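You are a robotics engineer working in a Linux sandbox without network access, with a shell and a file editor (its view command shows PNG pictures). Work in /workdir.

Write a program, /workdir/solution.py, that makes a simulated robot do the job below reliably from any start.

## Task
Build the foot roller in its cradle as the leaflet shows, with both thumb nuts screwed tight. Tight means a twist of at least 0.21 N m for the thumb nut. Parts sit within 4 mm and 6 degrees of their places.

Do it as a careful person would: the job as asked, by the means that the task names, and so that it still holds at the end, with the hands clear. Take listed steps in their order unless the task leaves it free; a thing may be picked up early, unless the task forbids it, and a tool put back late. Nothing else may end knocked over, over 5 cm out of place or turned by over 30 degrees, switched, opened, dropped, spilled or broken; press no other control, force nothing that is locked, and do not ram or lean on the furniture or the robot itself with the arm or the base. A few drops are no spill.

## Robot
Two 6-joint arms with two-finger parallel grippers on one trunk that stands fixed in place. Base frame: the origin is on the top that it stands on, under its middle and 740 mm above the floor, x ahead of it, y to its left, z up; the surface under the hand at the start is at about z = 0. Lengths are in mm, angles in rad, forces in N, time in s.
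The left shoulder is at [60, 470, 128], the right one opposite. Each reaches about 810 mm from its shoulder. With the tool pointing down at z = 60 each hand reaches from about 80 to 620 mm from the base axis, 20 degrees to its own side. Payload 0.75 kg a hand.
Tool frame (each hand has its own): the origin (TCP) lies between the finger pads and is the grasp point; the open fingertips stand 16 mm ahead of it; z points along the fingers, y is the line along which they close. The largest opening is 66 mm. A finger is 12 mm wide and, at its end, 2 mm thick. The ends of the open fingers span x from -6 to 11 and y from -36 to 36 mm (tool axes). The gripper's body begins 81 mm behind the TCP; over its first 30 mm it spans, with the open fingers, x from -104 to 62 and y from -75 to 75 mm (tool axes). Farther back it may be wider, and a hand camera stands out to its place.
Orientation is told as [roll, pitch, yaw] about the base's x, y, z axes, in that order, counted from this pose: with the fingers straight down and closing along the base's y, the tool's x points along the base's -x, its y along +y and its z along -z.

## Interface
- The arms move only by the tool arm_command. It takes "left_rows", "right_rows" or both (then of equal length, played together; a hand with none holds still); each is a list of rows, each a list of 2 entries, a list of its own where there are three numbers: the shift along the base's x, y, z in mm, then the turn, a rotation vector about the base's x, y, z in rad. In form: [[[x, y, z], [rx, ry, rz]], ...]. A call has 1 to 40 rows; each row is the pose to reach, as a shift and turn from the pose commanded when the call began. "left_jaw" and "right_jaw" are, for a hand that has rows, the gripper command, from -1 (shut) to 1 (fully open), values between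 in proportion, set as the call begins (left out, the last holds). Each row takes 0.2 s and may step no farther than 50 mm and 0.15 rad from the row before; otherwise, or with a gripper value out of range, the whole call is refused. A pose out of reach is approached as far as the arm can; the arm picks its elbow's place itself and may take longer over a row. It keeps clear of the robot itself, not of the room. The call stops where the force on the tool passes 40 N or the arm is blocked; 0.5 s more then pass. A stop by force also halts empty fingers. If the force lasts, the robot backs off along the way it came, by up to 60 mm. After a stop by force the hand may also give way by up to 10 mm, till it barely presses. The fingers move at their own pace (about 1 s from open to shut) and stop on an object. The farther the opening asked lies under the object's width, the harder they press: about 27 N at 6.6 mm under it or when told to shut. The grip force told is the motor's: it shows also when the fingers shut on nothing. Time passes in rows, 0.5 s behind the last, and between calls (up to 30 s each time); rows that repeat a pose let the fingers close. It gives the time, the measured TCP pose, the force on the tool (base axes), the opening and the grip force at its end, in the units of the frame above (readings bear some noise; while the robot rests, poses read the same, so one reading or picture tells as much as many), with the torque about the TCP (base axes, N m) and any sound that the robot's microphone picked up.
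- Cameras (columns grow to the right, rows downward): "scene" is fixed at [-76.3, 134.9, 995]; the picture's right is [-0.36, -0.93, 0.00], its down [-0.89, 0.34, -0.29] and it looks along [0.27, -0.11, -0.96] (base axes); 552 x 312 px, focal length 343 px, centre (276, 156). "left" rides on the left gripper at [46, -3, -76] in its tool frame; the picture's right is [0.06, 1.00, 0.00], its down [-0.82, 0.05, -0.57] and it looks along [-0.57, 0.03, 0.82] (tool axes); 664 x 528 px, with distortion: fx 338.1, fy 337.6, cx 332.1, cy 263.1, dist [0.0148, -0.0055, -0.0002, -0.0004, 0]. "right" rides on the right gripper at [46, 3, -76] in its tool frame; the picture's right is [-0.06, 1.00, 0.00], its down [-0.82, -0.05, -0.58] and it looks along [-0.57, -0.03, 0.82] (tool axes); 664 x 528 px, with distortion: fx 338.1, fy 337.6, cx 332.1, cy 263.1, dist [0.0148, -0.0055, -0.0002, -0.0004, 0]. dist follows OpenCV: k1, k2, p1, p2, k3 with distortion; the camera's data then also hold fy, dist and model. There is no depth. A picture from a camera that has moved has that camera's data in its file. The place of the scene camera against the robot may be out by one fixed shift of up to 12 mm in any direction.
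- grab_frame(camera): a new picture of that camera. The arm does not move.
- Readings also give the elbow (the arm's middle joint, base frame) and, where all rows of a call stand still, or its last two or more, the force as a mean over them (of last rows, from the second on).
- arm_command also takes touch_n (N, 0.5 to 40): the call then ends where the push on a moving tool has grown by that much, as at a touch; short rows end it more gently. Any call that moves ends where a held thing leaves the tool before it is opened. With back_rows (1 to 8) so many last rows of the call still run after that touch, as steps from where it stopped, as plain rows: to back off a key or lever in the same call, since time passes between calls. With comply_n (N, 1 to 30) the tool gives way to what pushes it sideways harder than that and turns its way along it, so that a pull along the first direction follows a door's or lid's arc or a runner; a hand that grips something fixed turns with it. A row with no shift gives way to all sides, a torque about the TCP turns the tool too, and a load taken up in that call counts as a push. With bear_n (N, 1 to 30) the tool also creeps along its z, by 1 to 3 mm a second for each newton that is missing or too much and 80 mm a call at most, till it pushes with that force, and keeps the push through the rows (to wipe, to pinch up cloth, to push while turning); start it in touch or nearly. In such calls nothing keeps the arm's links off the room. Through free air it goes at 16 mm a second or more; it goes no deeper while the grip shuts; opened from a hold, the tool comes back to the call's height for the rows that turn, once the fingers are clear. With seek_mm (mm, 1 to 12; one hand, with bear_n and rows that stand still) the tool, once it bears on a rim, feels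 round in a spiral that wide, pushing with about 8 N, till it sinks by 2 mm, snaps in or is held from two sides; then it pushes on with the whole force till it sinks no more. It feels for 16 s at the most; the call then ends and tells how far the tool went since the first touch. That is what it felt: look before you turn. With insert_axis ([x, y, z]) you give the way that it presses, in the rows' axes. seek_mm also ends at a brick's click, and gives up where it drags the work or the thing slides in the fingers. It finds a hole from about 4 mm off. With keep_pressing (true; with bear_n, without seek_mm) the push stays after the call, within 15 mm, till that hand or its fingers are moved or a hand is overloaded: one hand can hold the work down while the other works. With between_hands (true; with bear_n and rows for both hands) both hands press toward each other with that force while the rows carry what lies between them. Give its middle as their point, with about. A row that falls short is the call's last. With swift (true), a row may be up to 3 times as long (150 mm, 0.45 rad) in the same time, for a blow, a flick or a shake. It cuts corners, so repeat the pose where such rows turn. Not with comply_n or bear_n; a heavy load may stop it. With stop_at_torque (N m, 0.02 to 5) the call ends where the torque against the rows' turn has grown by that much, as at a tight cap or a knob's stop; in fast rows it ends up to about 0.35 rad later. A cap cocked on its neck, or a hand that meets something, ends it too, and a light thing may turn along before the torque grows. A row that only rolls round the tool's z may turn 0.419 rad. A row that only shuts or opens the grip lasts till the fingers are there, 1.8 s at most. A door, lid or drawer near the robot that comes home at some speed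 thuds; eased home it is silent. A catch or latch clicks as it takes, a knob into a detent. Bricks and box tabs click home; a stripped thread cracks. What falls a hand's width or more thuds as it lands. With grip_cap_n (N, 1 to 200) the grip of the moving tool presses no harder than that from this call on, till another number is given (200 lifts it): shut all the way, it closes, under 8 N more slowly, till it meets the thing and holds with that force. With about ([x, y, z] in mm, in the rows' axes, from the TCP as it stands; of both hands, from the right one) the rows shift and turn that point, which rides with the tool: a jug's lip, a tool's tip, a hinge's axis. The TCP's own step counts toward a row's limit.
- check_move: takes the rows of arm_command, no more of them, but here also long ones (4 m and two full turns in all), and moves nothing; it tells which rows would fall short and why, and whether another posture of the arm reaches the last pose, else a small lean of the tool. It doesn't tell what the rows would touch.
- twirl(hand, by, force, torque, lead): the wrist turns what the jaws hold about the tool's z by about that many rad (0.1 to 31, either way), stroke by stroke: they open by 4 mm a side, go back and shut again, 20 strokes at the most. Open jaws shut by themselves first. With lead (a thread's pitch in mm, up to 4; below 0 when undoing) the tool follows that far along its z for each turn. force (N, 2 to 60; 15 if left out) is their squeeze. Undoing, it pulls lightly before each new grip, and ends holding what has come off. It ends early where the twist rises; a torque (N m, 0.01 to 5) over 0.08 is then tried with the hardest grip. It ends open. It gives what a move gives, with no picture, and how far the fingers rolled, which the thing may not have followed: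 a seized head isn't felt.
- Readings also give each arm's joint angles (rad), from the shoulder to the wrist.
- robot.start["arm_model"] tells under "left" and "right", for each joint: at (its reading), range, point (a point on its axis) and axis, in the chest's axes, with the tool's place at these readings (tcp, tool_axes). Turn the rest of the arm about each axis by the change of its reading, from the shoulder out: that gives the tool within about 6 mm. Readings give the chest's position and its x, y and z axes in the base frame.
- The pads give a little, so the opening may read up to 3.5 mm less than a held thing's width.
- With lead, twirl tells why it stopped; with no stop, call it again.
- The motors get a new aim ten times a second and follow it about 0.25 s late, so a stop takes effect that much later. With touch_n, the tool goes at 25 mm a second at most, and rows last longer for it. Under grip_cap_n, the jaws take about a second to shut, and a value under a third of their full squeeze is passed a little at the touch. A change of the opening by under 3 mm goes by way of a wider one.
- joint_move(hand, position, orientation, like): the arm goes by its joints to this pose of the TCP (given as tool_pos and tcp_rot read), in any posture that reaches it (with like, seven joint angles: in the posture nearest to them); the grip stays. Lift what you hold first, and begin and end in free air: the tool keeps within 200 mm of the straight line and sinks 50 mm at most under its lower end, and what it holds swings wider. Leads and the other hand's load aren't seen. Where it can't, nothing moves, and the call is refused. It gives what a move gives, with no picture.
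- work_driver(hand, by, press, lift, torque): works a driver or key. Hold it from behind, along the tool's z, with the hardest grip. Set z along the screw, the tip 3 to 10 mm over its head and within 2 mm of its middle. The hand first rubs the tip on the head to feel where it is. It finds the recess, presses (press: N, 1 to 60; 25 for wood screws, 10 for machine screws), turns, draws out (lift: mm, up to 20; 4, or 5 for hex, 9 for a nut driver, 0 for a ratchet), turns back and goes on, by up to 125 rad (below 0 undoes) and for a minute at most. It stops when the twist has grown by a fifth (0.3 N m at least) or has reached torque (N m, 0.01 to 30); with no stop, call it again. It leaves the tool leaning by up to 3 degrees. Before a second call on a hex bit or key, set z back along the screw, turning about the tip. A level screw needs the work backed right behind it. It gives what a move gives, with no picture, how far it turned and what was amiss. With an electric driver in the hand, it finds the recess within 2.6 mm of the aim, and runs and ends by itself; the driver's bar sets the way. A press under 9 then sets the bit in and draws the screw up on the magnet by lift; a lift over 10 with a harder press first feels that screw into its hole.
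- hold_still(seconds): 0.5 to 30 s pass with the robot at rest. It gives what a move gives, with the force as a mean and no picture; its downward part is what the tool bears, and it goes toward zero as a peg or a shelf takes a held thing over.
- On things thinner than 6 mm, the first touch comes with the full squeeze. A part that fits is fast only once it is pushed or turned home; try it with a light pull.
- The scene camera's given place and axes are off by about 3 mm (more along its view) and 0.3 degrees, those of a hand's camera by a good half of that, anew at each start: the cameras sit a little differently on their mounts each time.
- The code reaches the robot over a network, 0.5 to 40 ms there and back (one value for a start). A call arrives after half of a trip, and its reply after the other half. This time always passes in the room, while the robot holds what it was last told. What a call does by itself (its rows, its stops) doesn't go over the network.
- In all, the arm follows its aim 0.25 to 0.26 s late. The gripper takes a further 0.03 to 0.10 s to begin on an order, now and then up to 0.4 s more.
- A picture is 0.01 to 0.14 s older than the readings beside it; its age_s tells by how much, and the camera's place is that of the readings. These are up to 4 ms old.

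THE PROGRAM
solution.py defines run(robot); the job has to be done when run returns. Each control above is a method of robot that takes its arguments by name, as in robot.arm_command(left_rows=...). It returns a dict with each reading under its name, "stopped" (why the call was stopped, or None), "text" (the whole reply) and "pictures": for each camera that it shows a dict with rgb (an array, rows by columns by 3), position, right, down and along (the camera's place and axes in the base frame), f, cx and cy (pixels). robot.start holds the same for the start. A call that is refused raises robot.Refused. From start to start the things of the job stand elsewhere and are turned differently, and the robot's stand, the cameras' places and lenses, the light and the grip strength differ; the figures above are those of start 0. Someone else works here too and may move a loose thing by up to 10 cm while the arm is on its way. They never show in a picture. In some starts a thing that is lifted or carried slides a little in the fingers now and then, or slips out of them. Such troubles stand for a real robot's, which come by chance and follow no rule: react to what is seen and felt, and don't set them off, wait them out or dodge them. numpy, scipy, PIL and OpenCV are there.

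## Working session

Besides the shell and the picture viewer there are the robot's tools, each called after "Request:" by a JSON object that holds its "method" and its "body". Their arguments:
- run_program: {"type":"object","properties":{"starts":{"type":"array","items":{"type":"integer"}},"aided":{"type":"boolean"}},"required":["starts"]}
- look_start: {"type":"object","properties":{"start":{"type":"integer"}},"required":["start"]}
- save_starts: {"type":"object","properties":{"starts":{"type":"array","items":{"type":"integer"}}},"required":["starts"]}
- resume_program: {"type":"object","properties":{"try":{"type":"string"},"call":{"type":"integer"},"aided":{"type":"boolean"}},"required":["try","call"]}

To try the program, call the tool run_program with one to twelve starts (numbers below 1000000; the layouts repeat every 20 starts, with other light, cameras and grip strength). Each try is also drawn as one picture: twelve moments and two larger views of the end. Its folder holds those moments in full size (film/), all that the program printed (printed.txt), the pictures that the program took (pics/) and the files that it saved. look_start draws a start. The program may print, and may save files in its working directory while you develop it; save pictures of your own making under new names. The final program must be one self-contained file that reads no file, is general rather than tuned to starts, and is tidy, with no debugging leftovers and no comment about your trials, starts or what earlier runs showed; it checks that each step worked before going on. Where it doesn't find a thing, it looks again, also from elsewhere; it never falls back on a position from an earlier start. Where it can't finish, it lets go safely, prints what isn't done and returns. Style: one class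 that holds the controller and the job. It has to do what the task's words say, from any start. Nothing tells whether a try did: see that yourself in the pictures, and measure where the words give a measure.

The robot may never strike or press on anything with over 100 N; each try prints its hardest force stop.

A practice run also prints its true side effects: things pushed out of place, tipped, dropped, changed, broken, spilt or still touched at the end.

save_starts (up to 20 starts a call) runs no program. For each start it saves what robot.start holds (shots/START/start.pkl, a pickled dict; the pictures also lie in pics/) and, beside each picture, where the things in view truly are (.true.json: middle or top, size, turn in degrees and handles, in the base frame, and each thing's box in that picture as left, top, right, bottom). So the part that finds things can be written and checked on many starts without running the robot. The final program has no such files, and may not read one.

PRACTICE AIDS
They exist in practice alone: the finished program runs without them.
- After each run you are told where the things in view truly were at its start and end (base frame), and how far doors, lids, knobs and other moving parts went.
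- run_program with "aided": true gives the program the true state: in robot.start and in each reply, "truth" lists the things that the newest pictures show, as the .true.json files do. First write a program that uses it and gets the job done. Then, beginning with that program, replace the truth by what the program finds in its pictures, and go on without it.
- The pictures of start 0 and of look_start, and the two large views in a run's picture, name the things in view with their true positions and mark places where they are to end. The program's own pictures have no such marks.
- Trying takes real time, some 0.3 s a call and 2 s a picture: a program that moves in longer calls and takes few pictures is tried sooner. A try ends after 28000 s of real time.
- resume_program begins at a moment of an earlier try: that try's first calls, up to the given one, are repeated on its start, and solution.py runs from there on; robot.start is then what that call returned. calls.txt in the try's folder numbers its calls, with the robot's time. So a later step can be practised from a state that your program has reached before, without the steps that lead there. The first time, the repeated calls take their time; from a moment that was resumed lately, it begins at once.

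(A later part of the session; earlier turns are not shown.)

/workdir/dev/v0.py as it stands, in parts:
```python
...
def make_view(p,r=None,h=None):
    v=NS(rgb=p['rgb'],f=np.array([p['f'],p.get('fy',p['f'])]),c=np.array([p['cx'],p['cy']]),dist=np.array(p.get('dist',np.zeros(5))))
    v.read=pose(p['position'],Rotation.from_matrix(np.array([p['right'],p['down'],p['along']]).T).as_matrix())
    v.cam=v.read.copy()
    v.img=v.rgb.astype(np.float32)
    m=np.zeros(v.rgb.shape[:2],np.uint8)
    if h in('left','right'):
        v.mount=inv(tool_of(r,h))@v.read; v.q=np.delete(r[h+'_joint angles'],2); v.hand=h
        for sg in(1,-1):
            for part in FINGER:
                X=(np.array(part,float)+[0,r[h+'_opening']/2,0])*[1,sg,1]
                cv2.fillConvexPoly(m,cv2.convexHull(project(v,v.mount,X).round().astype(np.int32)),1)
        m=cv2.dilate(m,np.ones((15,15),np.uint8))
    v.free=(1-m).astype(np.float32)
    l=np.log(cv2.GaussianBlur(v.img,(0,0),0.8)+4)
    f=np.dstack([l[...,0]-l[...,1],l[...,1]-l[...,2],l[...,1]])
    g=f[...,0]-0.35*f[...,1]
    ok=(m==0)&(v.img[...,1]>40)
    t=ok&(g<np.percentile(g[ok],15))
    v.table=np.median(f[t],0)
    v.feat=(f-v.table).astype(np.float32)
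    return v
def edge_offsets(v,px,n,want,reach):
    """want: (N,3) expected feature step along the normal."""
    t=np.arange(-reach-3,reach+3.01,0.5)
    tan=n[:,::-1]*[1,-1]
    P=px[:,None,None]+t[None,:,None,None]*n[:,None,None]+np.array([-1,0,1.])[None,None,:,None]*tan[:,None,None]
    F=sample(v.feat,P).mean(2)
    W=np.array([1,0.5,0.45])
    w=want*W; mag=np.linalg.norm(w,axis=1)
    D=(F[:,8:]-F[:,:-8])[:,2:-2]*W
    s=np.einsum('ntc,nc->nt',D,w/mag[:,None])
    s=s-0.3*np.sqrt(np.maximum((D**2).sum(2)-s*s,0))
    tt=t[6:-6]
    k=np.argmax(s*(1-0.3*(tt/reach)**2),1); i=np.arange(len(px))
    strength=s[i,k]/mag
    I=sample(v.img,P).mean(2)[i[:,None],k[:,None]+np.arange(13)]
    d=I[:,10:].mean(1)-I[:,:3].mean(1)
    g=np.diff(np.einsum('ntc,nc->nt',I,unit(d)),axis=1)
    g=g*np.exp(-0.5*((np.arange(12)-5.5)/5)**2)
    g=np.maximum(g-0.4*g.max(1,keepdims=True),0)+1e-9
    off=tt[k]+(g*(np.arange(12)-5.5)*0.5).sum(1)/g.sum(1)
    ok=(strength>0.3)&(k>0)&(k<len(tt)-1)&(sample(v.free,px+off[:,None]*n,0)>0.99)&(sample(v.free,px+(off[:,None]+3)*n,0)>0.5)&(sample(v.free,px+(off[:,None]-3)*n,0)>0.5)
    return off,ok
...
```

```bash
mkdir -p /workdir/dev/src && cd /workdir/dev && cat > src/a_base.py <<'EOF'
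"""Builds the foot roller in its cradle: axles, rollers, beads, upper cheek, thumb nuts.

The frame in the cradle serves as a calibration target: fitting its outline in the hand
pictures tells how far each arm's joints and camera lie from their readings.  Every part is
found in pictures, looked at again before it is gripped, measured in the fingers, steered over
its place, felt into it, and checked in a picture afterwards.  Lengths are in mm, angles in rad;
poses are 4 x 4 matrices in the base frame.
"""
from types import SimpleNamespace

import cv2
import numpy as np
from numpy.linalg import inv, norm
from scipy.optimize import least_squares
from scipy.spatial.transform import Rotation

# ---- The robot

HANDS = ("left", "right")
OTHER = {"left": "right", "right": "left"}
SIDE = {"left": 1, "right": -1}
UP = np.array([0.0, 0.0, 1.0])
FINGERS_DOWN = np.diag([-1.0, 1.0, -1.0])
UPPER_ARM, ELBOW_KINK, FOREARM, HAND_LENGTH = 305.85, 0.19595, 300.0, 199.8
WRIST_SPAN = (170.0, 594.0)     # usable distance from shoulder to wrist
FULL_OPENING = 66.0
FINGERTIP = 16.0
STICTION = np.array([7.0, 14.0, 11.0, 6.0, 6.0, 8.0]) / 1000    # a joint rests this near its aim
TRAIL = np.array([3.5, 10.0, 6.0, 1.0, 1.5, 4.0]) / 1000        # and stops this far behind it

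# ---- The kit

CRADLE_HALF, CRADLE_TOP = (134.9, 39.55), 11.3
CHEEK_HALF, CHEEK_THICK = (100.0, 24.0), 14.0
DECK = 26.0                     # top of the lower cheek
PITCH, HOLE_RADIUS = 46.15, 4.3
POST_AT, POST_RADIUS, POST_TOP = 83.7, 7.95, 125.9
STUD_RADIUS, STUD_TOP, STUD_HOLE_RADIUS = 2.8, 148.6, 3.5
AXLE_LENGTH, TENON = 125.0, 13.0
HOLDER_HALF, HOLDER_TOP, HOLDER_PITCH, HOLDER_FLOOR = (75.0, 30.0), 36.0, 45.0, 6.0
BORE_RADIUS = 6.75
LEAFLET_WIDTH, LEAFLET_HEIGHT, LEAFLET_LEAN = 420.0, 265.0, 134.0

# Colours as (log red/green, log green/blue, log green), counted from the table's.
COLOUR = {
    "cradle": (0.31, 0.25, 0.0), "cheek": (0.68, 0.22, -0.6), "post": (0.75, 0.40, -1.1),
    "stud": (0.36, 1.1, -0.3), "axle": (0.37, 0.34, -0.4), "holder": (0.40, 0.29, -0.3),
    "roller": (0.47, 0.45, -0.1), "bead": (0.64, 0.05, -1.0), "nut": (0.45, 0.42, -0.1),
    "paper": (0.15, 0.05, 0.55),
}
COLOUR_WEIGHT = np.array([1.0, 0.6, 0.2], np.float32)

# Turned parts as convex profiles of (radius, height), from the foot up.
PROFILE = {
    "roller": [[(16, 0), (18.4, 2.6), (18.4, 46.6), (16, 49.2)]],
    "bead": [[(13.5, 0), (17.6, 4), (17.6, 28.8), (13.5, 32.8)]],
    "nut": [[(10, 0), (10, 7)], [(13, 7), (15, 9), (15, 18.5), (14.2, 20.3), (12.5, 21)]],
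    "axle": [[(2.8, 0), (4, 1.3), (4, TENON)],
             [(5.4, TENON), (6, TENON + 0.6), (6, AXLE_LENGTH - TENON - 0.6),
              (5.4, AXLE_LENGTH - TENON)],
             [(4, AXLE_LENGTH - TENON), (4, AXLE_LENGTH - 1.3), (2.8, AXLE_LENGTH)]],
    "post": [[(POST_RADIUS, DECK), (POST_RADIUS, POST_TOP)]],
    "stud": [[(STUD_RADIUS, POST_TOP), (STUD_RADIUS, STUD_TOP - 1), (2.0, STUD_TOP)]],
}
HEIGHT = {kind: pieces[-1][-1][1] for kind, pieces in PROFILE.items()} | {"cheek": CHEEK_THICK}
RADIUS = {"roller": 18.5, "bead": 18.5, "nut": 15.0, "axle": 6.0, "cheek": CHEEK_HALF[1]}


# ---- Poses

def unit(v):
    return v / (norm(v, axis=-1, keepdims=True) + 1e-12)


def rot(vector):
    return cv2.Rodrigues(np.asarray(vector, float))[0]


def pose(position=(0, 0, 0), axes=np.eye(3)):
    T = np.eye(4)
    T[:3, :3], T[:3, 3] = axes, position
    return T


def flat_pose(x, y, yaw=0.0, z=0.0):
    return pose((x, y, z), rot((0, 0, yaw)))


def apply(T, points):
    return np.asarray(points, float) @ T[:3, :3].T + T[:3, 3]


def shifted(T, shift):
    return pose(T[:3, 3] + shift, T[:3, :3])


def nudged(T, step, pivot=None):
    """T shifted by step[:3] and turned by step[3:] about the pivot (its own origin if None)."""
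    pivot = T[:3, 3] if pivot is None else pivot
    turn = rot(step[3:])
    return pose(pivot + step[:3] + turn @ (T[:3, 3] - pivot), turn @ T[:3, :3])


def gap(A, B):
    """The step that nudges A onto B."""
    return np.r_[B[:3, 3] - A[:3, 3], Rotation.from_matrix(B[:3, :3] @ A[:3, :3].T).as_rotvec()]


def wrap(angle, period=2 * np.pi):
    return (angle + period / 2) % period - period / 2


def heading(v):
    return np.arctan2(v[1], v[0])


def tilt(T):
    return np.arccos(np.clip(T[2, 2], -1, 1))


def tool_axes(yaw, lean=0.0):
    """Fingers down, the camera looking along yaw, the fingertips swung that way by lean."""
    return rot((0, 0, yaw)) @ rot((0, -lean, 0)) @ FINGERS_DOWN


# ---- Arm kinematics (joints: waist, shoulder, elbow, forearm roll, wrist bend, hand roll)

def link_poses(shoulder, q):
    T, links = pose(shoulder), []
    for turn, length in (((0, 0, q[0]), 0), ((0, q[1] + ELBOW_KINK, 0), 0),
                         ((0, q[2] - ELBOW_KINK, 0), UPPER_ARM), ((0, 0, q[3]), FOREARM),
                         ((0, q[4], 0), 0), ((0, 0, q[5]), HAND_LENGTH)):
        T = T @ pose((0, 0, length), rot(turn))
        links.append(T)
    return links


def forward(shoulder, q):
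    return link_poses(shoulder, q)[-1]


def jacobian(shoulder, q, point):
    """How a point that rides with the tool moves with each joint."""
    return np.array([np.cross(T[:3, axis], point - T[:3, 3])
                     for T, axis in zip(link_poses(shoulder, q), (2, 1, 1, 2, 1, 2))]).T


def stretch(shoulder, T):
    return norm(T[:3, 3] - HAND_LENGTH * T[:3, 2] - shoulder)


def inverse(shoulder, T):
    """Joint angles for a tool pose, with the elbow up and the wrist bent down."""
    wrist = T[:3, 3] - HAND_LENGTH * T[:3, 2] - shoulder
    cosine = (wrist @ wrist - UPPER_ARM ** 2 - FOREARM ** 2) / (2 * UPPER_ARM * FOREARM)
    bend = np.arccos(np.clip(cosine, -1, 1))
    upper = (np.arctan2(norm(wrist[:2]), wrist[2])
             - np.arctan2(FOREARM * np.sin(bend), UPPER_ARM + FOREARM * np.cos(bend)))
    R = (rot((0, 0, heading(wrist))) @ rot((0, upper + bend, 0))).T @ T[:3, :3]
    return np.array([heading(wrist), upper - ELBOW_KINK, bend + ELBOW_KINK, heading(R[:, 2]),
                     tilt(R), np.arctan2(R[2, 1], -R[2, 0])])


def sag(q):
    """How far the arm's own weight pulls the joints past their aim."""
    fore = np.sin(q[1] + q[2])
    return np.array([0, 0.016 * np.sin(q[1] + ELBOW_KINK) + 0.010 * fore, 0.008 * fore, 0, 0, 0])


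EOF
cat > src/b_vision.py <<'EOF'
# ---- Pictures

def project(view, camera, points):
    local = (np.asarray(points, float) - camera[:3, 3]) @ camera[:3, :3]
    depth = np.maximum(local[..., 2], 1.0)
    x, y = local[..., 0] / depth, local[..., 1] / depth
    k1, k2, p1, p2, k3 = view.dist
    r2 = np.minimum(x * x + y * y, 2.0)
    gain = 1 + r2 * (k1 + r2 * (k2 + r2 * k3))
    bent = np.stack([x * gain + 2 * p1 * x * y + p2 * (r2 + 2 * x * x),
                     y * gain + 2 * p2 * x * y + p1 * (r2 + 2 * y * y)], -1)
    return np.clip(bent * view.focal + view.centre, -8000, 8000)


def sample(image, pixels):
    """The image at sub-pixel places of any array shape; zero outside it."""
    flat = np.asarray(pixels, np.float32).reshape(-1, 2)
    grid = np.vstack([flat, np.zeros((256 - len(flat) % 256, 2), np.float32)]).reshape(-1, 256, 2)
    values = cv2.remap(image, grid, None, cv2.INTER_LINEAR).reshape((-1,) + image.shape[2:])
    return values[:len(flat)].reshape(np.shape(pixels)[:-1] + image.shape[2:])


def blank(mask, view, camera, points, margin=0):
    """Clears the picture of the points' convex hull from a mask."""
    hull = cv2.convexHull(project(view, camera, points).round().astype(np.int32))
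    cv2.fillConvexPoly(mask, hull, 0)
    if margin:
        cv2.polylines(mask, [hull], True, 0, 2 * margin)


def finger_hulls(opening):
    """Convex pieces of both fingers, in the tool frame."""
    blade = ([(x, y, 15.5) for x in (-3, 7.5) for y in (0, 2)]
             + [(x, y, -30) for x in (-16.5, 21.5) for y in (1.5, 17)]
             + [(x, y, -50) for x in (-23, 28) for y in (2, 20)])
    root = [(x, y, z) for x, z in ((-23, -50), (28, -50), (31, -58), (28, -66), (-23, -66))
            for y in (2, 21)]
    return [(np.array(piece) + (0, opening / 2, 0)) * (1, side, 1)
            for piece in (blade, root) for side in (1, -1)]


def make_view(picture, tool=None, opening=None):
    """A picture with its camera, the mask of what the fingers leave free, and its colours."""
    rgb = np.asarray(picture["rgb"], np.float32)
    axes = np.array([picture["right"], picture["down"], picture["along"]]).T
    view = SimpleNamespace(
        focal=np.array([picture["f"], picture.get("fy", picture["f"])]),
        centre=np.array([picture["cx"], picture["cy"]]), dist=picture.get("dist", np.zeros(5)),
        camera=pose(picture["position"], Rotation.from_matrix(axes).as_matrix()),
        light=(rgb / 255) ** 2.2, free=np.ones(rgb.shape[:2], np.float32))
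    if tool is not None:
        for hull in finger_hulls(opening):
            blank(view.free, view, view.camera, apply(tool, hull), margin=7)
    log = np.log(cv2.GaussianBlur(rgb, (0, 0), 0.8) + 4)
    colour = np.dstack([log[..., 0] - log[..., 1], log[..., 1] - log[..., 2], log[..., 1]])
    lit = colour[(view.free > 0) & (rgb[..., 1] >= min(40, np.median(rgb[..., 1])))][::7]
    warmth = lit[:, 0] - 0.35 * lit[:, 1]
    view.colour = colour - np.median(lit[warmth <= np.percentile(warmth, 15)], 0)
    return view


def unlikeness(colours, colour):
    return norm((colours - np.asarray(colour, np.float32)) * COLOUR_WEIGHT, axis=-1)


def likeness(view, name, width=0.17):
    """From 1 where the picture has that colour to -1 where it has not."""
    return np.clip(3 * (1 - unlikeness(view.colour, COLOUR[name]) / width), -1, 1)


# ---- Finding things in top-down maps

MAP_STEP = 3.0
MAP_X, MAP_Y = np.meshgrid(np.arange(-200, 800, MAP_STEP), np.arange(-680, 680, MAP_STEP))


def top_down(view, image, height):
    points = np.dstack([MAP_X, MAP_Y, np.full(MAP_X.shape, height)])
    return sample(image, project(view, view.camera, points))


def best_matches(maps, pattern, size, yaws=(0.0,), count=1):
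    """The flat poses at which pattern(x, y), one layer a map, fits best, as (score, pose)."""
    span = np.arange(-round(size / MAP_STEP), round(size / MAP_STEP) + 1) * MAP_STEP
    x, y = np.meshgrid(span, span)
    best, best_yaw = np.full(MAP_X.shape, -9, np.float32), np.zeros(MAP_X.shape)
    for yaw in yaws:
        layers = np.float32(pattern(x * np.cos(yaw) + y * np.sin(yaw),
                                    y * np.cos(yaw) - x * np.sin(yaw)))
        score = sum(cv2.filter2D(m, -1, layer, borderType=cv2.BORDER_CONSTANT)
                    for m, layer in zip(maps, layers)) / abs(layers).sum()
        best_yaw[score > best] = yaw
        best = np.maximum(best, score)
    found = []
    for _ in range(count):
        at = np.unravel_index(best.argmax(), best.shape)
        found.append((float(best[at]), flat_pose(MAP_X[at], MAP_Y[at], best_yaw[at])))
        best[np.hypot(MAP_X - MAP_X[at], MAP_Y - MAP_Y[at]) < 25] = -9
    return found


def in_box(x, y, half, grow=0.0):
    return 1.0 * ((abs(x) < half[0] + grow) & (abs(y) < half[1] + grow))


def slab_pattern(half):
    return lambda x, y: [2 * in_box(x, y, half) - in_box(x, y, half, 16)]


def frame_pattern(x, y):
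    cheek, cradle = in_box(x, y, CHEEK_HALF), in_box(x, y, CRADLE_HALF)
    return [2 * cheek - cradle, 1.5 * cradle - 1.5 * cheek - 0.5 * in_box(x, y, CRADLE_HALF, 16)]


def disc_pattern(kind):
    def pattern(x, y):
        r = np.hypot(x, y)
        middle = 1.0 if kind == "nut" else -2.0
        return [np.select([r < 5.5, r < 8, r < RADIUS[kind] - 2, r < RADIUS[kind] + 2, r < 27],
                          [middle, max(middle, 0), 1, 0, -0.5])]
    return pattern


def leaflet_pattern(x, y):
    """The sheet's foot: paper behind the line x = 0, none in front of it or beside it."""
    return [2 * in_box(x - 20, y, (20, LEAFLET_WIDTH / 2))
            - in_box(x, y, (40, LEAFLET_WIDTH / 2 + 30))]


# ---- Outlines: arrays of edge points, each (place, tangent, outward direction, colour inside)

def edge_points(places, tangents, outward, name):
    return np.stack(np.broadcast_arrays(places, tangents, outward, COLOUR[name]), 1).astype(float)


def line_edge(a, b, outward, name, step=5.0):
    a, b = np.asarray(a, float), np.asarray(b, float)
    count = max(1, int(norm(b - a) / step))
    share = (np.arange(count)[:, None] + 0.5) / count
    return edge_points(a + share * (b - a), unit(b - a), outward, name)


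def spokes(count):
    angles = np.arange(count) * 2 * np.pi / count
    return np.c_[np.cos(angles), np.sin(angles), 0 * angles]


def hole_edge(centre, radius, name, count=14):
    out = spokes(count)
    return edge_points(centre + radius * out, np.cross(UP, out), -out, name)


def behind(eye, places, rod):
    """Which places a rod (end, end, radius) hides from the eye."""
    a, b, radius = rod
    axis, start, ray = unit(b - a), eye - a, places - eye
    rise = ray @ axis + 1e-9
    ends = np.sort([-(start @ axis) / rise, (norm(b - a) - start @ axis) / rise], 0)
    first, last = np.maximum(ends[0], 0), np.minimum(ends[1], 1)
    start, ray = start - (start @ axis) * axis, ray - rise[:, None] * axis
    nearest = np.clip(-(ray @ start) / ((ray * ray).sum(1) + 1e-9), first, last)
    return (last > first) & (norm(start + nearest[:, None] * ray, axis=1) < radius)


def unhidden(eye, edges, rods):
    for rod in rods:
        edges = edges[~behind(eye, edges[:, 0], rod)]
    return edges


def turned_outline(eye, kind):
    """The silhouette of a turned part that stands on the origin."""
    pieces, edges = PROFILE[kind], []
    rods = [(UP * (p[0][1] + 0.3), UP * (p[-1][1] - 0.3), max(p)[0] + 0.3) for p in pieces]
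    for index, piece in enumerate(pieces):
        corners = np.array([(0, piece[0][1])] + piece + [(0, piece[-1][1])])
        normals = unit(np.diff(corners, axis=0))[:, ::-1] * (1, -1)
        out, own = spokes(int(12 + 2 * max(piece)[0])), []
        for (r, z), below, above in zip(piece, normals, normals[1:]):
            sight = np.c_[out @ eye - r, np.full(len(out), eye[2] - z)]
            rim = out[(sight @ below) * (sight @ above) < 0]
            between = below + above
            own.append(edge_points(r * rim + z * UP, np.cross(UP, rim),
                                   between[0] * rim + between[1] * UP, kind))
        for (r, low), (r_above, high) in zip(piece, piece[1:]):
            if r == r_above and norm(eye[:2]) > r + 8:
                for side in (1, -1):
                    angle = heading(eye) + side * np.arccos(r / norm(eye[:2]))
                    flank = np.array([np.cos(angle), np.sin(angle), 0])
                    own.append(line_edge(r * flank + low * UP, r * flank + high * UP, flank, kind,
                                         step=1.5 + (high - low) / 35))
        edges.append(unhidden(eye, np.concatenate(own), rods[:index] + rods[index + 1:]))
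    if kind in ("roller", "bead"):
        edges += [hole_edge(z * UP, BORE_RADIUS, kind, 32)
                  for z, facing in ((HEIGHT[kind], 1), (0, -1))
                  if facing * (eye[2] - z) > 0.25 * norm(eye[:2])]
    return np.concatenate(edges)


def slab_outline(eye, half, top, name, foot=0.0, step=6.0):
    """The silhouette of a box on the origin: its far top edges and its near foot edges."""
    edges = []
    for across in (0, 1):
        out, along = np.eye(3)[across], np.eye(3)[1 - across] * (half[1 - across] - 4)
        for side in (1, -1):
            height = foot if side * eye[across] > half[across] else top
            if height is not None:
                middle = side * half[across] * out + height * UP
                edges.append(line_edge(middle - along, middle + along, side * out, name, step))
    return np.concatenate(edges)


def moved_outline(outline, eye, shift):
    edges = outline(eye - shift)
    edges[:, 0] += shift
    return edges


def cheek_outline(eye):
    holes = [hole_edge((k * PITCH, 0, CHEEK_THICK), HOLE_RADIUS, "cheek", 20) for k in (-1, 0, 1)]
    holes += [hole_edge((k * POST_AT, 0, CHEEK_THICK), STUD_HOLE_RADIUS, "cheek") for k in (-1, 1)]
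    half = np.array(CHEEK_HALF) - 0.3
    return np.concatenate(holes + [slab_outline(eye, half, CHEEK_THICK - 0.6, "cheek", 0.6, 4.0)])


def part_outline(kind):
    return cheek_outline if kind == "cheek" else lambda eye: turned_outline(eye, kind)


def holder_outline(eye):
    return slab_outline(eye, HOLDER_HALF, HOLDER_TOP, "holder", HOLDER_TOP)


def frame_outline(eye):
    edges = [slab_outline(eye, CRADLE_HALF, CRADLE_TOP, "cradle", None),
             slab_outline(eye, np.array(CHEEK_HALF) - 0.1, DECK - 0.7, "cheek", None)]
    edges += [hole_edge((k * PITCH, 0, DECK), HOLE_RADIUS, "cheek") for k in (-1, 0, 1)]
    feet = [np.array([k * POST_AT, 0, 0]) for k in (-1, 1)]
    posts = [(foot + DECK * UP, foot + POST_TOP * UP, POST_RADIUS + 2) for foot in feet]
    studs = [(foot + POST_TOP * UP, foot + (STUD_TOP + 1) * UP, STUD_RADIUS + 1) for foot in feet]
    edges = [unhidden(eye, np.concatenate(edges), posts + studs)]
    for foot, other_post in zip(feet, posts[::-1]):
        post, stud = (moved_outline(part_outline(kind), eye, foot) for kind in ("post", "stud"))
        edges += [unhidden(eye, post[post[:, 0, 2] > DECK + 1], studs + [other_post]),
                  unhidden(eye, stud[stud[:, 0, 2] > POST_TOP + 1], [other_post])]
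    return np.concatenate(edges)


# ---- Fitting outlines to pictures

def find_edges(view, pixels, normals, colours, reach):
    """How far along each normal its colour ends, to a fraction of a pixel, and whether it does."""
    steps = np.arange(-reach - 3, reach + 3.01, 0.5)
    sideways = np.array([-1.0, 0, 1])[:, None] * (normals[:, ::-1] * (1, -1))[:, None, None]
    strip = pixels[:, None, None] + steps[:, None, None] * normals[:, None, None] + sideways
    seen = sample(view.colour, strip).mean(2)
    off = np.minimum(unlikeness(seen, colours[:, None]), 0.5)
    change = np.minimum(unlikeness(seen[:, 10:-2], seen[:, 2:-10]), 0.6)
    free = sample(view.free, strip[:, :, 1]) > 0.99
    score = (0.6 * (off[:, 10:-2] - off[:, 2:-10]) + 0.4 * change) * free[:, 12:] * free[:, :-12]
    steps = steps[6:-6]
    each, best = np.arange(len(pixels)), np.argmax(score * (1 - 0.3 * (steps / reach) ** 2), 1)
    light = sample(view.light, strip[each[:, None], best[:, None] + np.arange(13)]).mean(2)
    across = unit(light[:, 10:].mean(1) - light[:, :3].mean(1))
    place = (np.arange(12) - 5.5) / 2
    slope = np.diff(np.einsum("ntc,nc->nt", light, across), axis=1) * np.exp(-place ** 2 / 18)
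    slope = np.maximum(slope - 0.4 * slope.max(1, keepdims=True), 0) + 1e-12
    found = (score[each, best] > 0.07) & (abs(steps[best]) < reach)
    return steps[best] + slope @ place / slope.sum(1), found


def match_edges(view, outline, body, reach, rods):
    """The body's edge points that should show, with their normals and the edges found for them."""
    eye = view.camera[:3, 3]
    edges = outline(apply(inv(body), eye))
    edges[:, :3] = edges[:, :3] @ body[:3, :3].T
    edges[:, 0] += body[:3, 3]
    edges = unhidden(eye, edges, rods)
    edges = edges[sample(view.free, project(view, view.camera, edges[:, 0])) > 0.99]
    places = edges[:, 0]
    pixels, ahead, outside = (project(view, view.camera, places + 0.1 * way)
                              for way in (0, edges[:, 1], edges[:, 2]))
    normals = unit(ahead - pixels)[:, ::-1] * (1, -1)
    normals *= np.sign(((outside - pixels) * normals).sum(1))[:, None]
    offsets, found = find_edges(view, pixels, normals, edges[:, 3], reach)
    return places, normals, pixels + offsets[:, None] * normals, found


def fit_outline(views, outline, guess, spread, reaches, rods=(), pivot=None, slack=1.2):
    """Fits a body's pose, guessed within the spread (3 shifts, 3 turns about the pivot).

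    Gives the pose, how many edge points lie within slack pixels of an edge, their share of those
    that should show, and the information matrix that the pictures gave.
    """
    pivot = guess[:3, 3] if pivot is None else pivot
    prior = np.diag(1 / np.square(spread, dtype=float))
    step = np.zeros(6)
    for reach in reaches:
        body = nudged(guess, step, pivot)
        matches = [match_edges(view, outline, body, reach, rods) for view in views]
        found = np.concatenate([match[3] for match in matches])
        for scale in np.maximum(reach * np.array([0.5, 0.3, 0.2, 0.15]), 0.4 * slack):
            change, errors, rows = nudged(guess, step, pivot) @ inv(body), [], []
            for view, (places, normals, targets, _) in zip(views, matches):
                places = apply(change, places)
                probes = places[:, None] + 0.05 * np.vstack([np.zeros(3), np.eye(3)])
                along = np.einsum("nkc,nc->nk", project(view, view.camera, probes), normals)
                slope = (along[:, 1:] - along[:, :1]) / 0.05
                errors.append(along[:, 0] - (targets * normals).sum(1))
                rows.append(np.c_[slope, np.cross(places - pivot - step[:3], slope)])
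            errors, rows = np.concatenate(errors), np.concatenate(rows)
            weighted = rows.T * found / (1 + (errors / scale) ** 2) ** 1.5
            information = weighted @ rows
            step -= np.linalg.solve(information + prior, weighted @ errors + prior @ step)
    count = int((found & (abs(errors) < slack)).sum())
    return SimpleNamespace(pose=nudged(guess, step, pivot), count=count,
                           share=count / max(len(errors), 1), information=information)


EOF
cat > src/d_ctrl.py <<'EOF'
class FootRollerBuilder:
    """The controller of both arms and the job that they do."""

    def __init__(self, robot):
        self.robot = robot
        self.reading = robot.start
        chest = np.array(robot.start["chest position"])
        self.shoulder = {hand: chest.round() + robot.start["arm_model"][hand]["point"][1]
                         for hand in HANDS}
        self.joint_error = {hand: np.zeros(6) for hand in HANDS}
        self.mount_error = {hand: np.zeros(6) for hand in HANDS}
        self.mounts = {hand: [] for hand in HANDS}      # the camera in the tool frame, as read
        self.aim = {}                                   # the pose last commanded, as reckoned
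        for hand in HANDS:
            self.reset_aim(hand)
        self.sightings = []                             # camera poses measured against the frame
        self.frame = self.holder = self.leaflet = None
        self.loose = []                                 # parts seen lying about
        self.held = dict.fromkeys(HANDS)
        self.built = []                                 # parts that sit in their places

    # ---- Where the hands are

    def read_tool(self, hand):
        turn = Rotation.from_euler("xyz", self.reading[hand + "_tcp_rot"]).as_matrix()
        return pose(self.reading[hand + "_tool_pos"], turn @ FINGERS_DOWN)

    def read_joints(self, hand):
        return inverse(self.shoulder[hand], self.read_tool(hand))

    def tool(self, hand):
        """Where the tool truly is."""
        return forward(self.shoulder[hand], self.read_joints(hand) + self.joint_error[hand])

    def joints_for(self, hand, tool):
        """What the joints read when the tool truly is there."""
        return inverse(self.shoulder[hand], tool) - self.joint_error[hand]

    def opening(self, hand):
        return self.reading[hand + "_opening"]

    def mount(self, hand):
        mean = np.mean(self.mounts[hand], 0)
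        return pose(mean[:3, 3], Rotation.from_matrix(mean[:3, :3]).as_matrix())

    def bearing(self, hand, point):
        return heading(np.asarray(point)[:2] - self.shoulder[hand][:2])

    def reaches(self, hand, tool, spare=0.0):
        q = self.joints_for(hand, tool)
        return (WRIST_SPAN[0] < stretch(self.shoulder[hand], tool) < WRIST_SPAN[1] - spare
                and q[1] < 1.18 and abs(q[3]) < 1.4 and 0.3 < q[4] < 2.14 and abs(q[5]) < 2.9)

    # ---- Moving

    def reset_aim(self, hand):
        q = self.read_joints(hand)
        self.aim[hand] = forward(self.shoulder[hand], q - sag(q))

    def strain(self, hand):
        """How far each joint is from where its aim would put it without friction or load."""
        q = self.read_joints(hand)
        return inverse(self.shoulder[hand], self.aim[hand]) + sag(q) - q

    def command(self, hand, aims, opening=None, touching=False, **options):
        """Plays poses for the motors to aim at, a row each.  Tells whether they all ran."""
        if opening is not None:
            options[hand + "_jaw"] = float(np.clip(2 * opening / FULL_OPENING - 1, -1, 1))
        for first in range(0, len(aims), 40):
            batch = aims[first:first + 40]
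            rows = [gap(self.aim[hand], aim).reshape(2, 3).tolist() for aim in batch]
            self.reading = self.robot.arm_command(**{hand + "_rows": rows}, **options)
            self.aim[hand] = batch[-1]
            if self.reading["stopped"]:
                self.reset_aim(hand)
                return False
        if not touching:
            q = self.read_joints(hand)
            strain = np.clip(self.strain(hand), -1.3 * STICTION, 1.3 * STICTION)
            self.aim[hand] = forward(self.shoulder[hand], q + strain - sag(q))
        return True

    def move(self, hand, *path, step=32.0, **options):
        """Takes the tool along straight lines through true poses."""
        aims, last, q_last = [], self.aim[hand], self.read_joints(hand)
        for tool in path:
            q = self.joints_for(hand, tool)
            aim = forward(self.shoulder[hand], q - sag(q) + np.clip(q - q_last, -TRAIL, TRAIL))
            way = gap(last, aim)
            count = int(max(norm(way[:3]) / step, norm(way[3:]) / 0.13)) + 1
            shares = np.arange(1, count + 1) / count
            if count > 1:
                shares = np.r_[0.3 / count, shares[:-1], 1 - 0.3 / count, 1]
            aims += [nudged(last, share * way) for share in shares]
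            last, q_last = aim, q
        return self.command(hand, aims, **options)

    # ---- Looking

    def look(self, camera):
        """A new picture, with the camera where it truly is."""
        picture = self.robot.grab_frame(camera=camera)["pictures"][camera]
        if camera not in HANDS:
            return make_view(picture)
        tool = self.read_tool(camera)
        view = make_view(picture, tool, self.opening(camera))
        view.hand, view.read = camera, view.camera
        if len(self.mounts[camera]) < 8:
            self.mounts[camera].append(inv(tool) @ view.read)
        self.place_camera(view)
        return view

    def place_camera(self, view):
        hand, mount = view.hand, self.mount(view.hand)
        view.joints = inverse(self.shoulder[hand], view.read @ inv(mount))
        view.tool = forward(self.shoulder[hand], view.joints + self.joint_error[hand])
        view.camera = view.tool @ nudged(mount, self.mount_error[hand])

    # ---- Calibration on the frame

    def spot_frame(self, view):
        """The frame's pose as a picture alone shows it, if it does."""
        maps = [top_down(view, likeness(view, name, width) * view.free, 20)
                for name, width in (("cheek", 0.25), ("cradle", 0.16))]
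        yaws = (np.arange(0, np.pi, 0.1) if self.frame is None
                else heading(self.frame[:, 0]) + np.arange(-0.24, 0.25, 0.04))
        (score, guess), = best_matches(maps, frame_pattern, 165, yaws)
        if score < 0.25:
            return None
        fits = [fit_outline([view], frame_outline, guess @ pose(axes=rot((roll, pitch, 0))),
                            (30, 30, 30, 0.1, 0.1, 0.1), (14, 12, 9, 6, 4, 3))
                for roll, pitch in ((0, 0), (0.09, 0), (-0.09, 0), (0, 0.09), (0, -0.09))]
        fit = max(fits, key=lambda fit: fit.count)
        return fit if fit.count > 70 and fit.share > 0.5 else None

    def note_sighting(self, view, seen_frame, rods=()):
        """Keeps the camera pose that a picture of the frame gives, with its certainty."""
        tcp = view.tool[:3, 3]
        fit = fit_outline([view], frame_outline, seen_frame, (3, 3, 3, 0.02, 0.02, 0.02),
                          (5, 3, 3), rods, pivot=tcp)
        if fit.count < 70 or fit.share < 0.55:
            return False
        covariance = (inv(fit.information + np.diag([0.01] * 3 + [100] * 3))
                      + np.diag([0.25] * 3 + [0.0012] * 3) ** 2)
        self.sightings.append(SimpleNamespace(
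            hand=view.hand, joints=view.joints, camera=inv(fit.pose) @ view.camera,
            weight=inv(np.linalg.cholesky(covariance))))
        return True

    def calibrate(self):
        """Solves for the joints' and mounts' errors and the frame's place from all sightings."""
        spread = np.tile([0.025, 0.015, 0.025, 0.06, 0.04, 0.05] + [1.1] * 3 + [0.003] * 3, 2)
        mounts = {hand: self.mount(hand) for hand in HANDS}

        def residuals(x):
            errors = dict(zip(HANDS, (x[:24] * spread).reshape(2, 2, 6)))
            to_tool = {hand: inv(nudged(mounts[hand], errors[hand][1])) for hand in HANDS}
            frame = flat_pose(x[24], x[25], x[26] / 100)
            misses = np.array([
                s.weight @ gap(forward(self.shoulder[s.hand], s.joints + errors[s.hand][0]),
                               frame @ s.camera @ to_tool[s.hand]) for s in self.sightings])
            return misses

        x = np.r_[np.concatenate([np.r_[self.joint_error[hand], self.mount_error[hand]]
                                  for hand in HANDS]) / spread,
                  self.frame[:2, 3], 100 * heading(self.frame[:, 0])]
        trust = np.ones((len(self.sightings), 1))
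        for _ in range(3):
            x = least_squares(lambda x: np.r_[(trust * residuals(x)).ravel(), x[:24]], x,
                              max_nfev=5, method="trf").x
            trust = 1 / np.hypot(1, norm(residuals(x), axis=1, keepdims=True) / 4)
        for hand, errors in zip(HANDS, (x[:24] * spread).reshape(2, 2, 6)):
            self.joint_error[hand], self.mount_error[hand] = errors
        self.frame = flat_pose(x[24], x[25], x[26] / 100)
        return norm(residuals(x), axis=1)

EOF
cat > build.sh <<'EOF'
#!/bin/bash
cd /workdir/dev && cat src/*.py > core.py
EOF
chmod +x build.sh; ./build.sh
cat > t8.py <<'EOF'
import sys; sys.path.insert(0,'/workdir/dev')
from core import *; import pickle,time
np.set_printoptions(precision=1,suppress=True,linewidth=200)
for s in(1,2,12,13):
    D=pickle.load(open(f'/workdir/runs/004_start{s}/log.pkl','rb'))
    L=[l for l in D['log'] if l['kind']=='pic' and l['tag']=='f']
    class Rb:
        start=dict(L[0]['r'],arm_model=D['model'])
        def grab_frame(s,camera):return {'pictures':{camera:cur['pic']}}
    b=FootRollerBuilder(Rb());V=[];t=time.time();o=[]
    for cur in L[:4]+L[16:20]:
        b.reading=cur['r'];v=b.look(cur['h']);f=b.spot_frame(v)
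        o.append(f and (f.count,round(f.share,2)))
        if f:
            if b.frame is None:b.frame=flat_pose(*f.pose[:2,3],heading(f.pose[:,0]))
            b.note_sighting(v,f.pose)
    print(o,time.time()-t);t=time.time();print(b.calibrate(),b.frame[:2,3],np.degrees(heading(b.frame[:,0])),time.time()-t)
    E=[]
    for cur in L[4:16]+L[20:]:
        b.reading=cur['r'];v=b.look(cur['h'])
        if b.note_sighting(v,b.frame):E.append(gap(v.tool,b.frame@b.sightings[-1].camera@inv(v.camera)@v.tool)*[1,1,1,1e3,1e3,1e3])
    print(len(E),np.sqrt(np.mean(np.square(E),0)))
    S=[x.camera.copy() for x in b.sightings];o=[]
    for sc in(0.988,0.994,1.006,1.012,1):
        for x,c in zip(b.sightings,S):x.camera[:3,3]=(c[:3,3]-26*UP)*sc+26*UP
        r=b.calibrate();o.append((sc,round((r**2).sum()+sum(((b.mount_error[h][:3]/1.1)**2).sum() for h in HANDS))))
    print(o,b.frame[:2,3],np.degrees(heading(b.frame[:,0])),*[b.mount_error[h]*[1,1,1,1e3,1e3,1e3] for h in HANDS])
EOF
python3 t8.py
```

```text
[(183, 0.84), (244, 0.89), (181, 0.91), (291, 0.78), (200, 0.9), (163, 0.92), (282, 0.95), (242, 0.86)] 2.838491201400757
[1.  1.8 0.6 1.1 1.2 1.4 0.8 2.1] [278.3  30. ] 90.51751671537683 0.28179359436035156
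24 [0.6 0.8 0.8 2.5 1.8 2.4]
[(0.988, 130), (0.994, 129), (1.006, 238), (1.012, 351), (1, 165)] [277.3  30.7] 90.4358757068225 [ 0.7 -0.8 -1.  -2.4 -1.8  0.4] [-0.1 -0.2 -1.9 -1.1 -0.3  0.1]
[(234, 0.91), (246, 0.79), (274, 0.95), (133, 0.89), (194, 0.81), (238, 0.84), (234, 0.84), (240, 0.87)] 3.3380701541900635
[2.5 2.7 2.1 1.  3.9 1.5 0.9 2.9] [325.9 -16.9] 89.89288533643649 0.32317376136779785
24 [0.5 0.6 0.8 2.  1.9 3.1]
[(0.988, 189), (0.994, 176), (1.006, 234), (1.012, 304), (1, 191)] [326.9 -17. ] 89.85321648703017 [-2.9 -0.4  2.7 -1.6 -0.   0.5] [ 1.9  0.7 -0.6  1.4 -1.4 -0.3]
[(148, 0.82), (255, 0.86), (231, 0.88), (200, 0.79), (308, 0.83), (164, 0.99), (201, 0.9), (264, 0.89)] 3.223191738128662
[1.1 1.  1.  4.4 3.9 2.  2.2 3. ] [233.5 -16.8] 90.2985524385788 0.2959277629852295
24 [0.6 0.6 0.8 3.  2.1 2.2]
[(0.988, 259), (0.994, 235), (1.006, 291), (1.012, 373), (1, 246)] [233.7 -17. ] 90.46189250486928 [ 1.7  0.  -0.7  1.  -3.8  0.2] [ 0.1 -0.6  0.1  0.3 -3.2  0.2]
[(198, 0.71), (307, 0.9), (241, 0.9), (252, 0.9), (251, 0.89), (289, 0.89), (222, 0.84), (250, 0.9)] 3.2714905738830566
[17.9  3.   1.2  2.   1.4  2.5  2.   1.1] [280.8  30.5] 90.65720616175393 0.3366892337799072
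24 [0.6 0.8 0.5 4.  1.6 1.4]
[(0.988, 573), (0.994, 566), (1.006, 641), (1.012, 725), (1, 588)] [282.7  29.5] 90.47814588735787 [ 0.5  0.  -0.2  0.4 -2.3 -0. ] [ 1.9 -0.8 -0.2 -4.6 -0.1  0.5]
```

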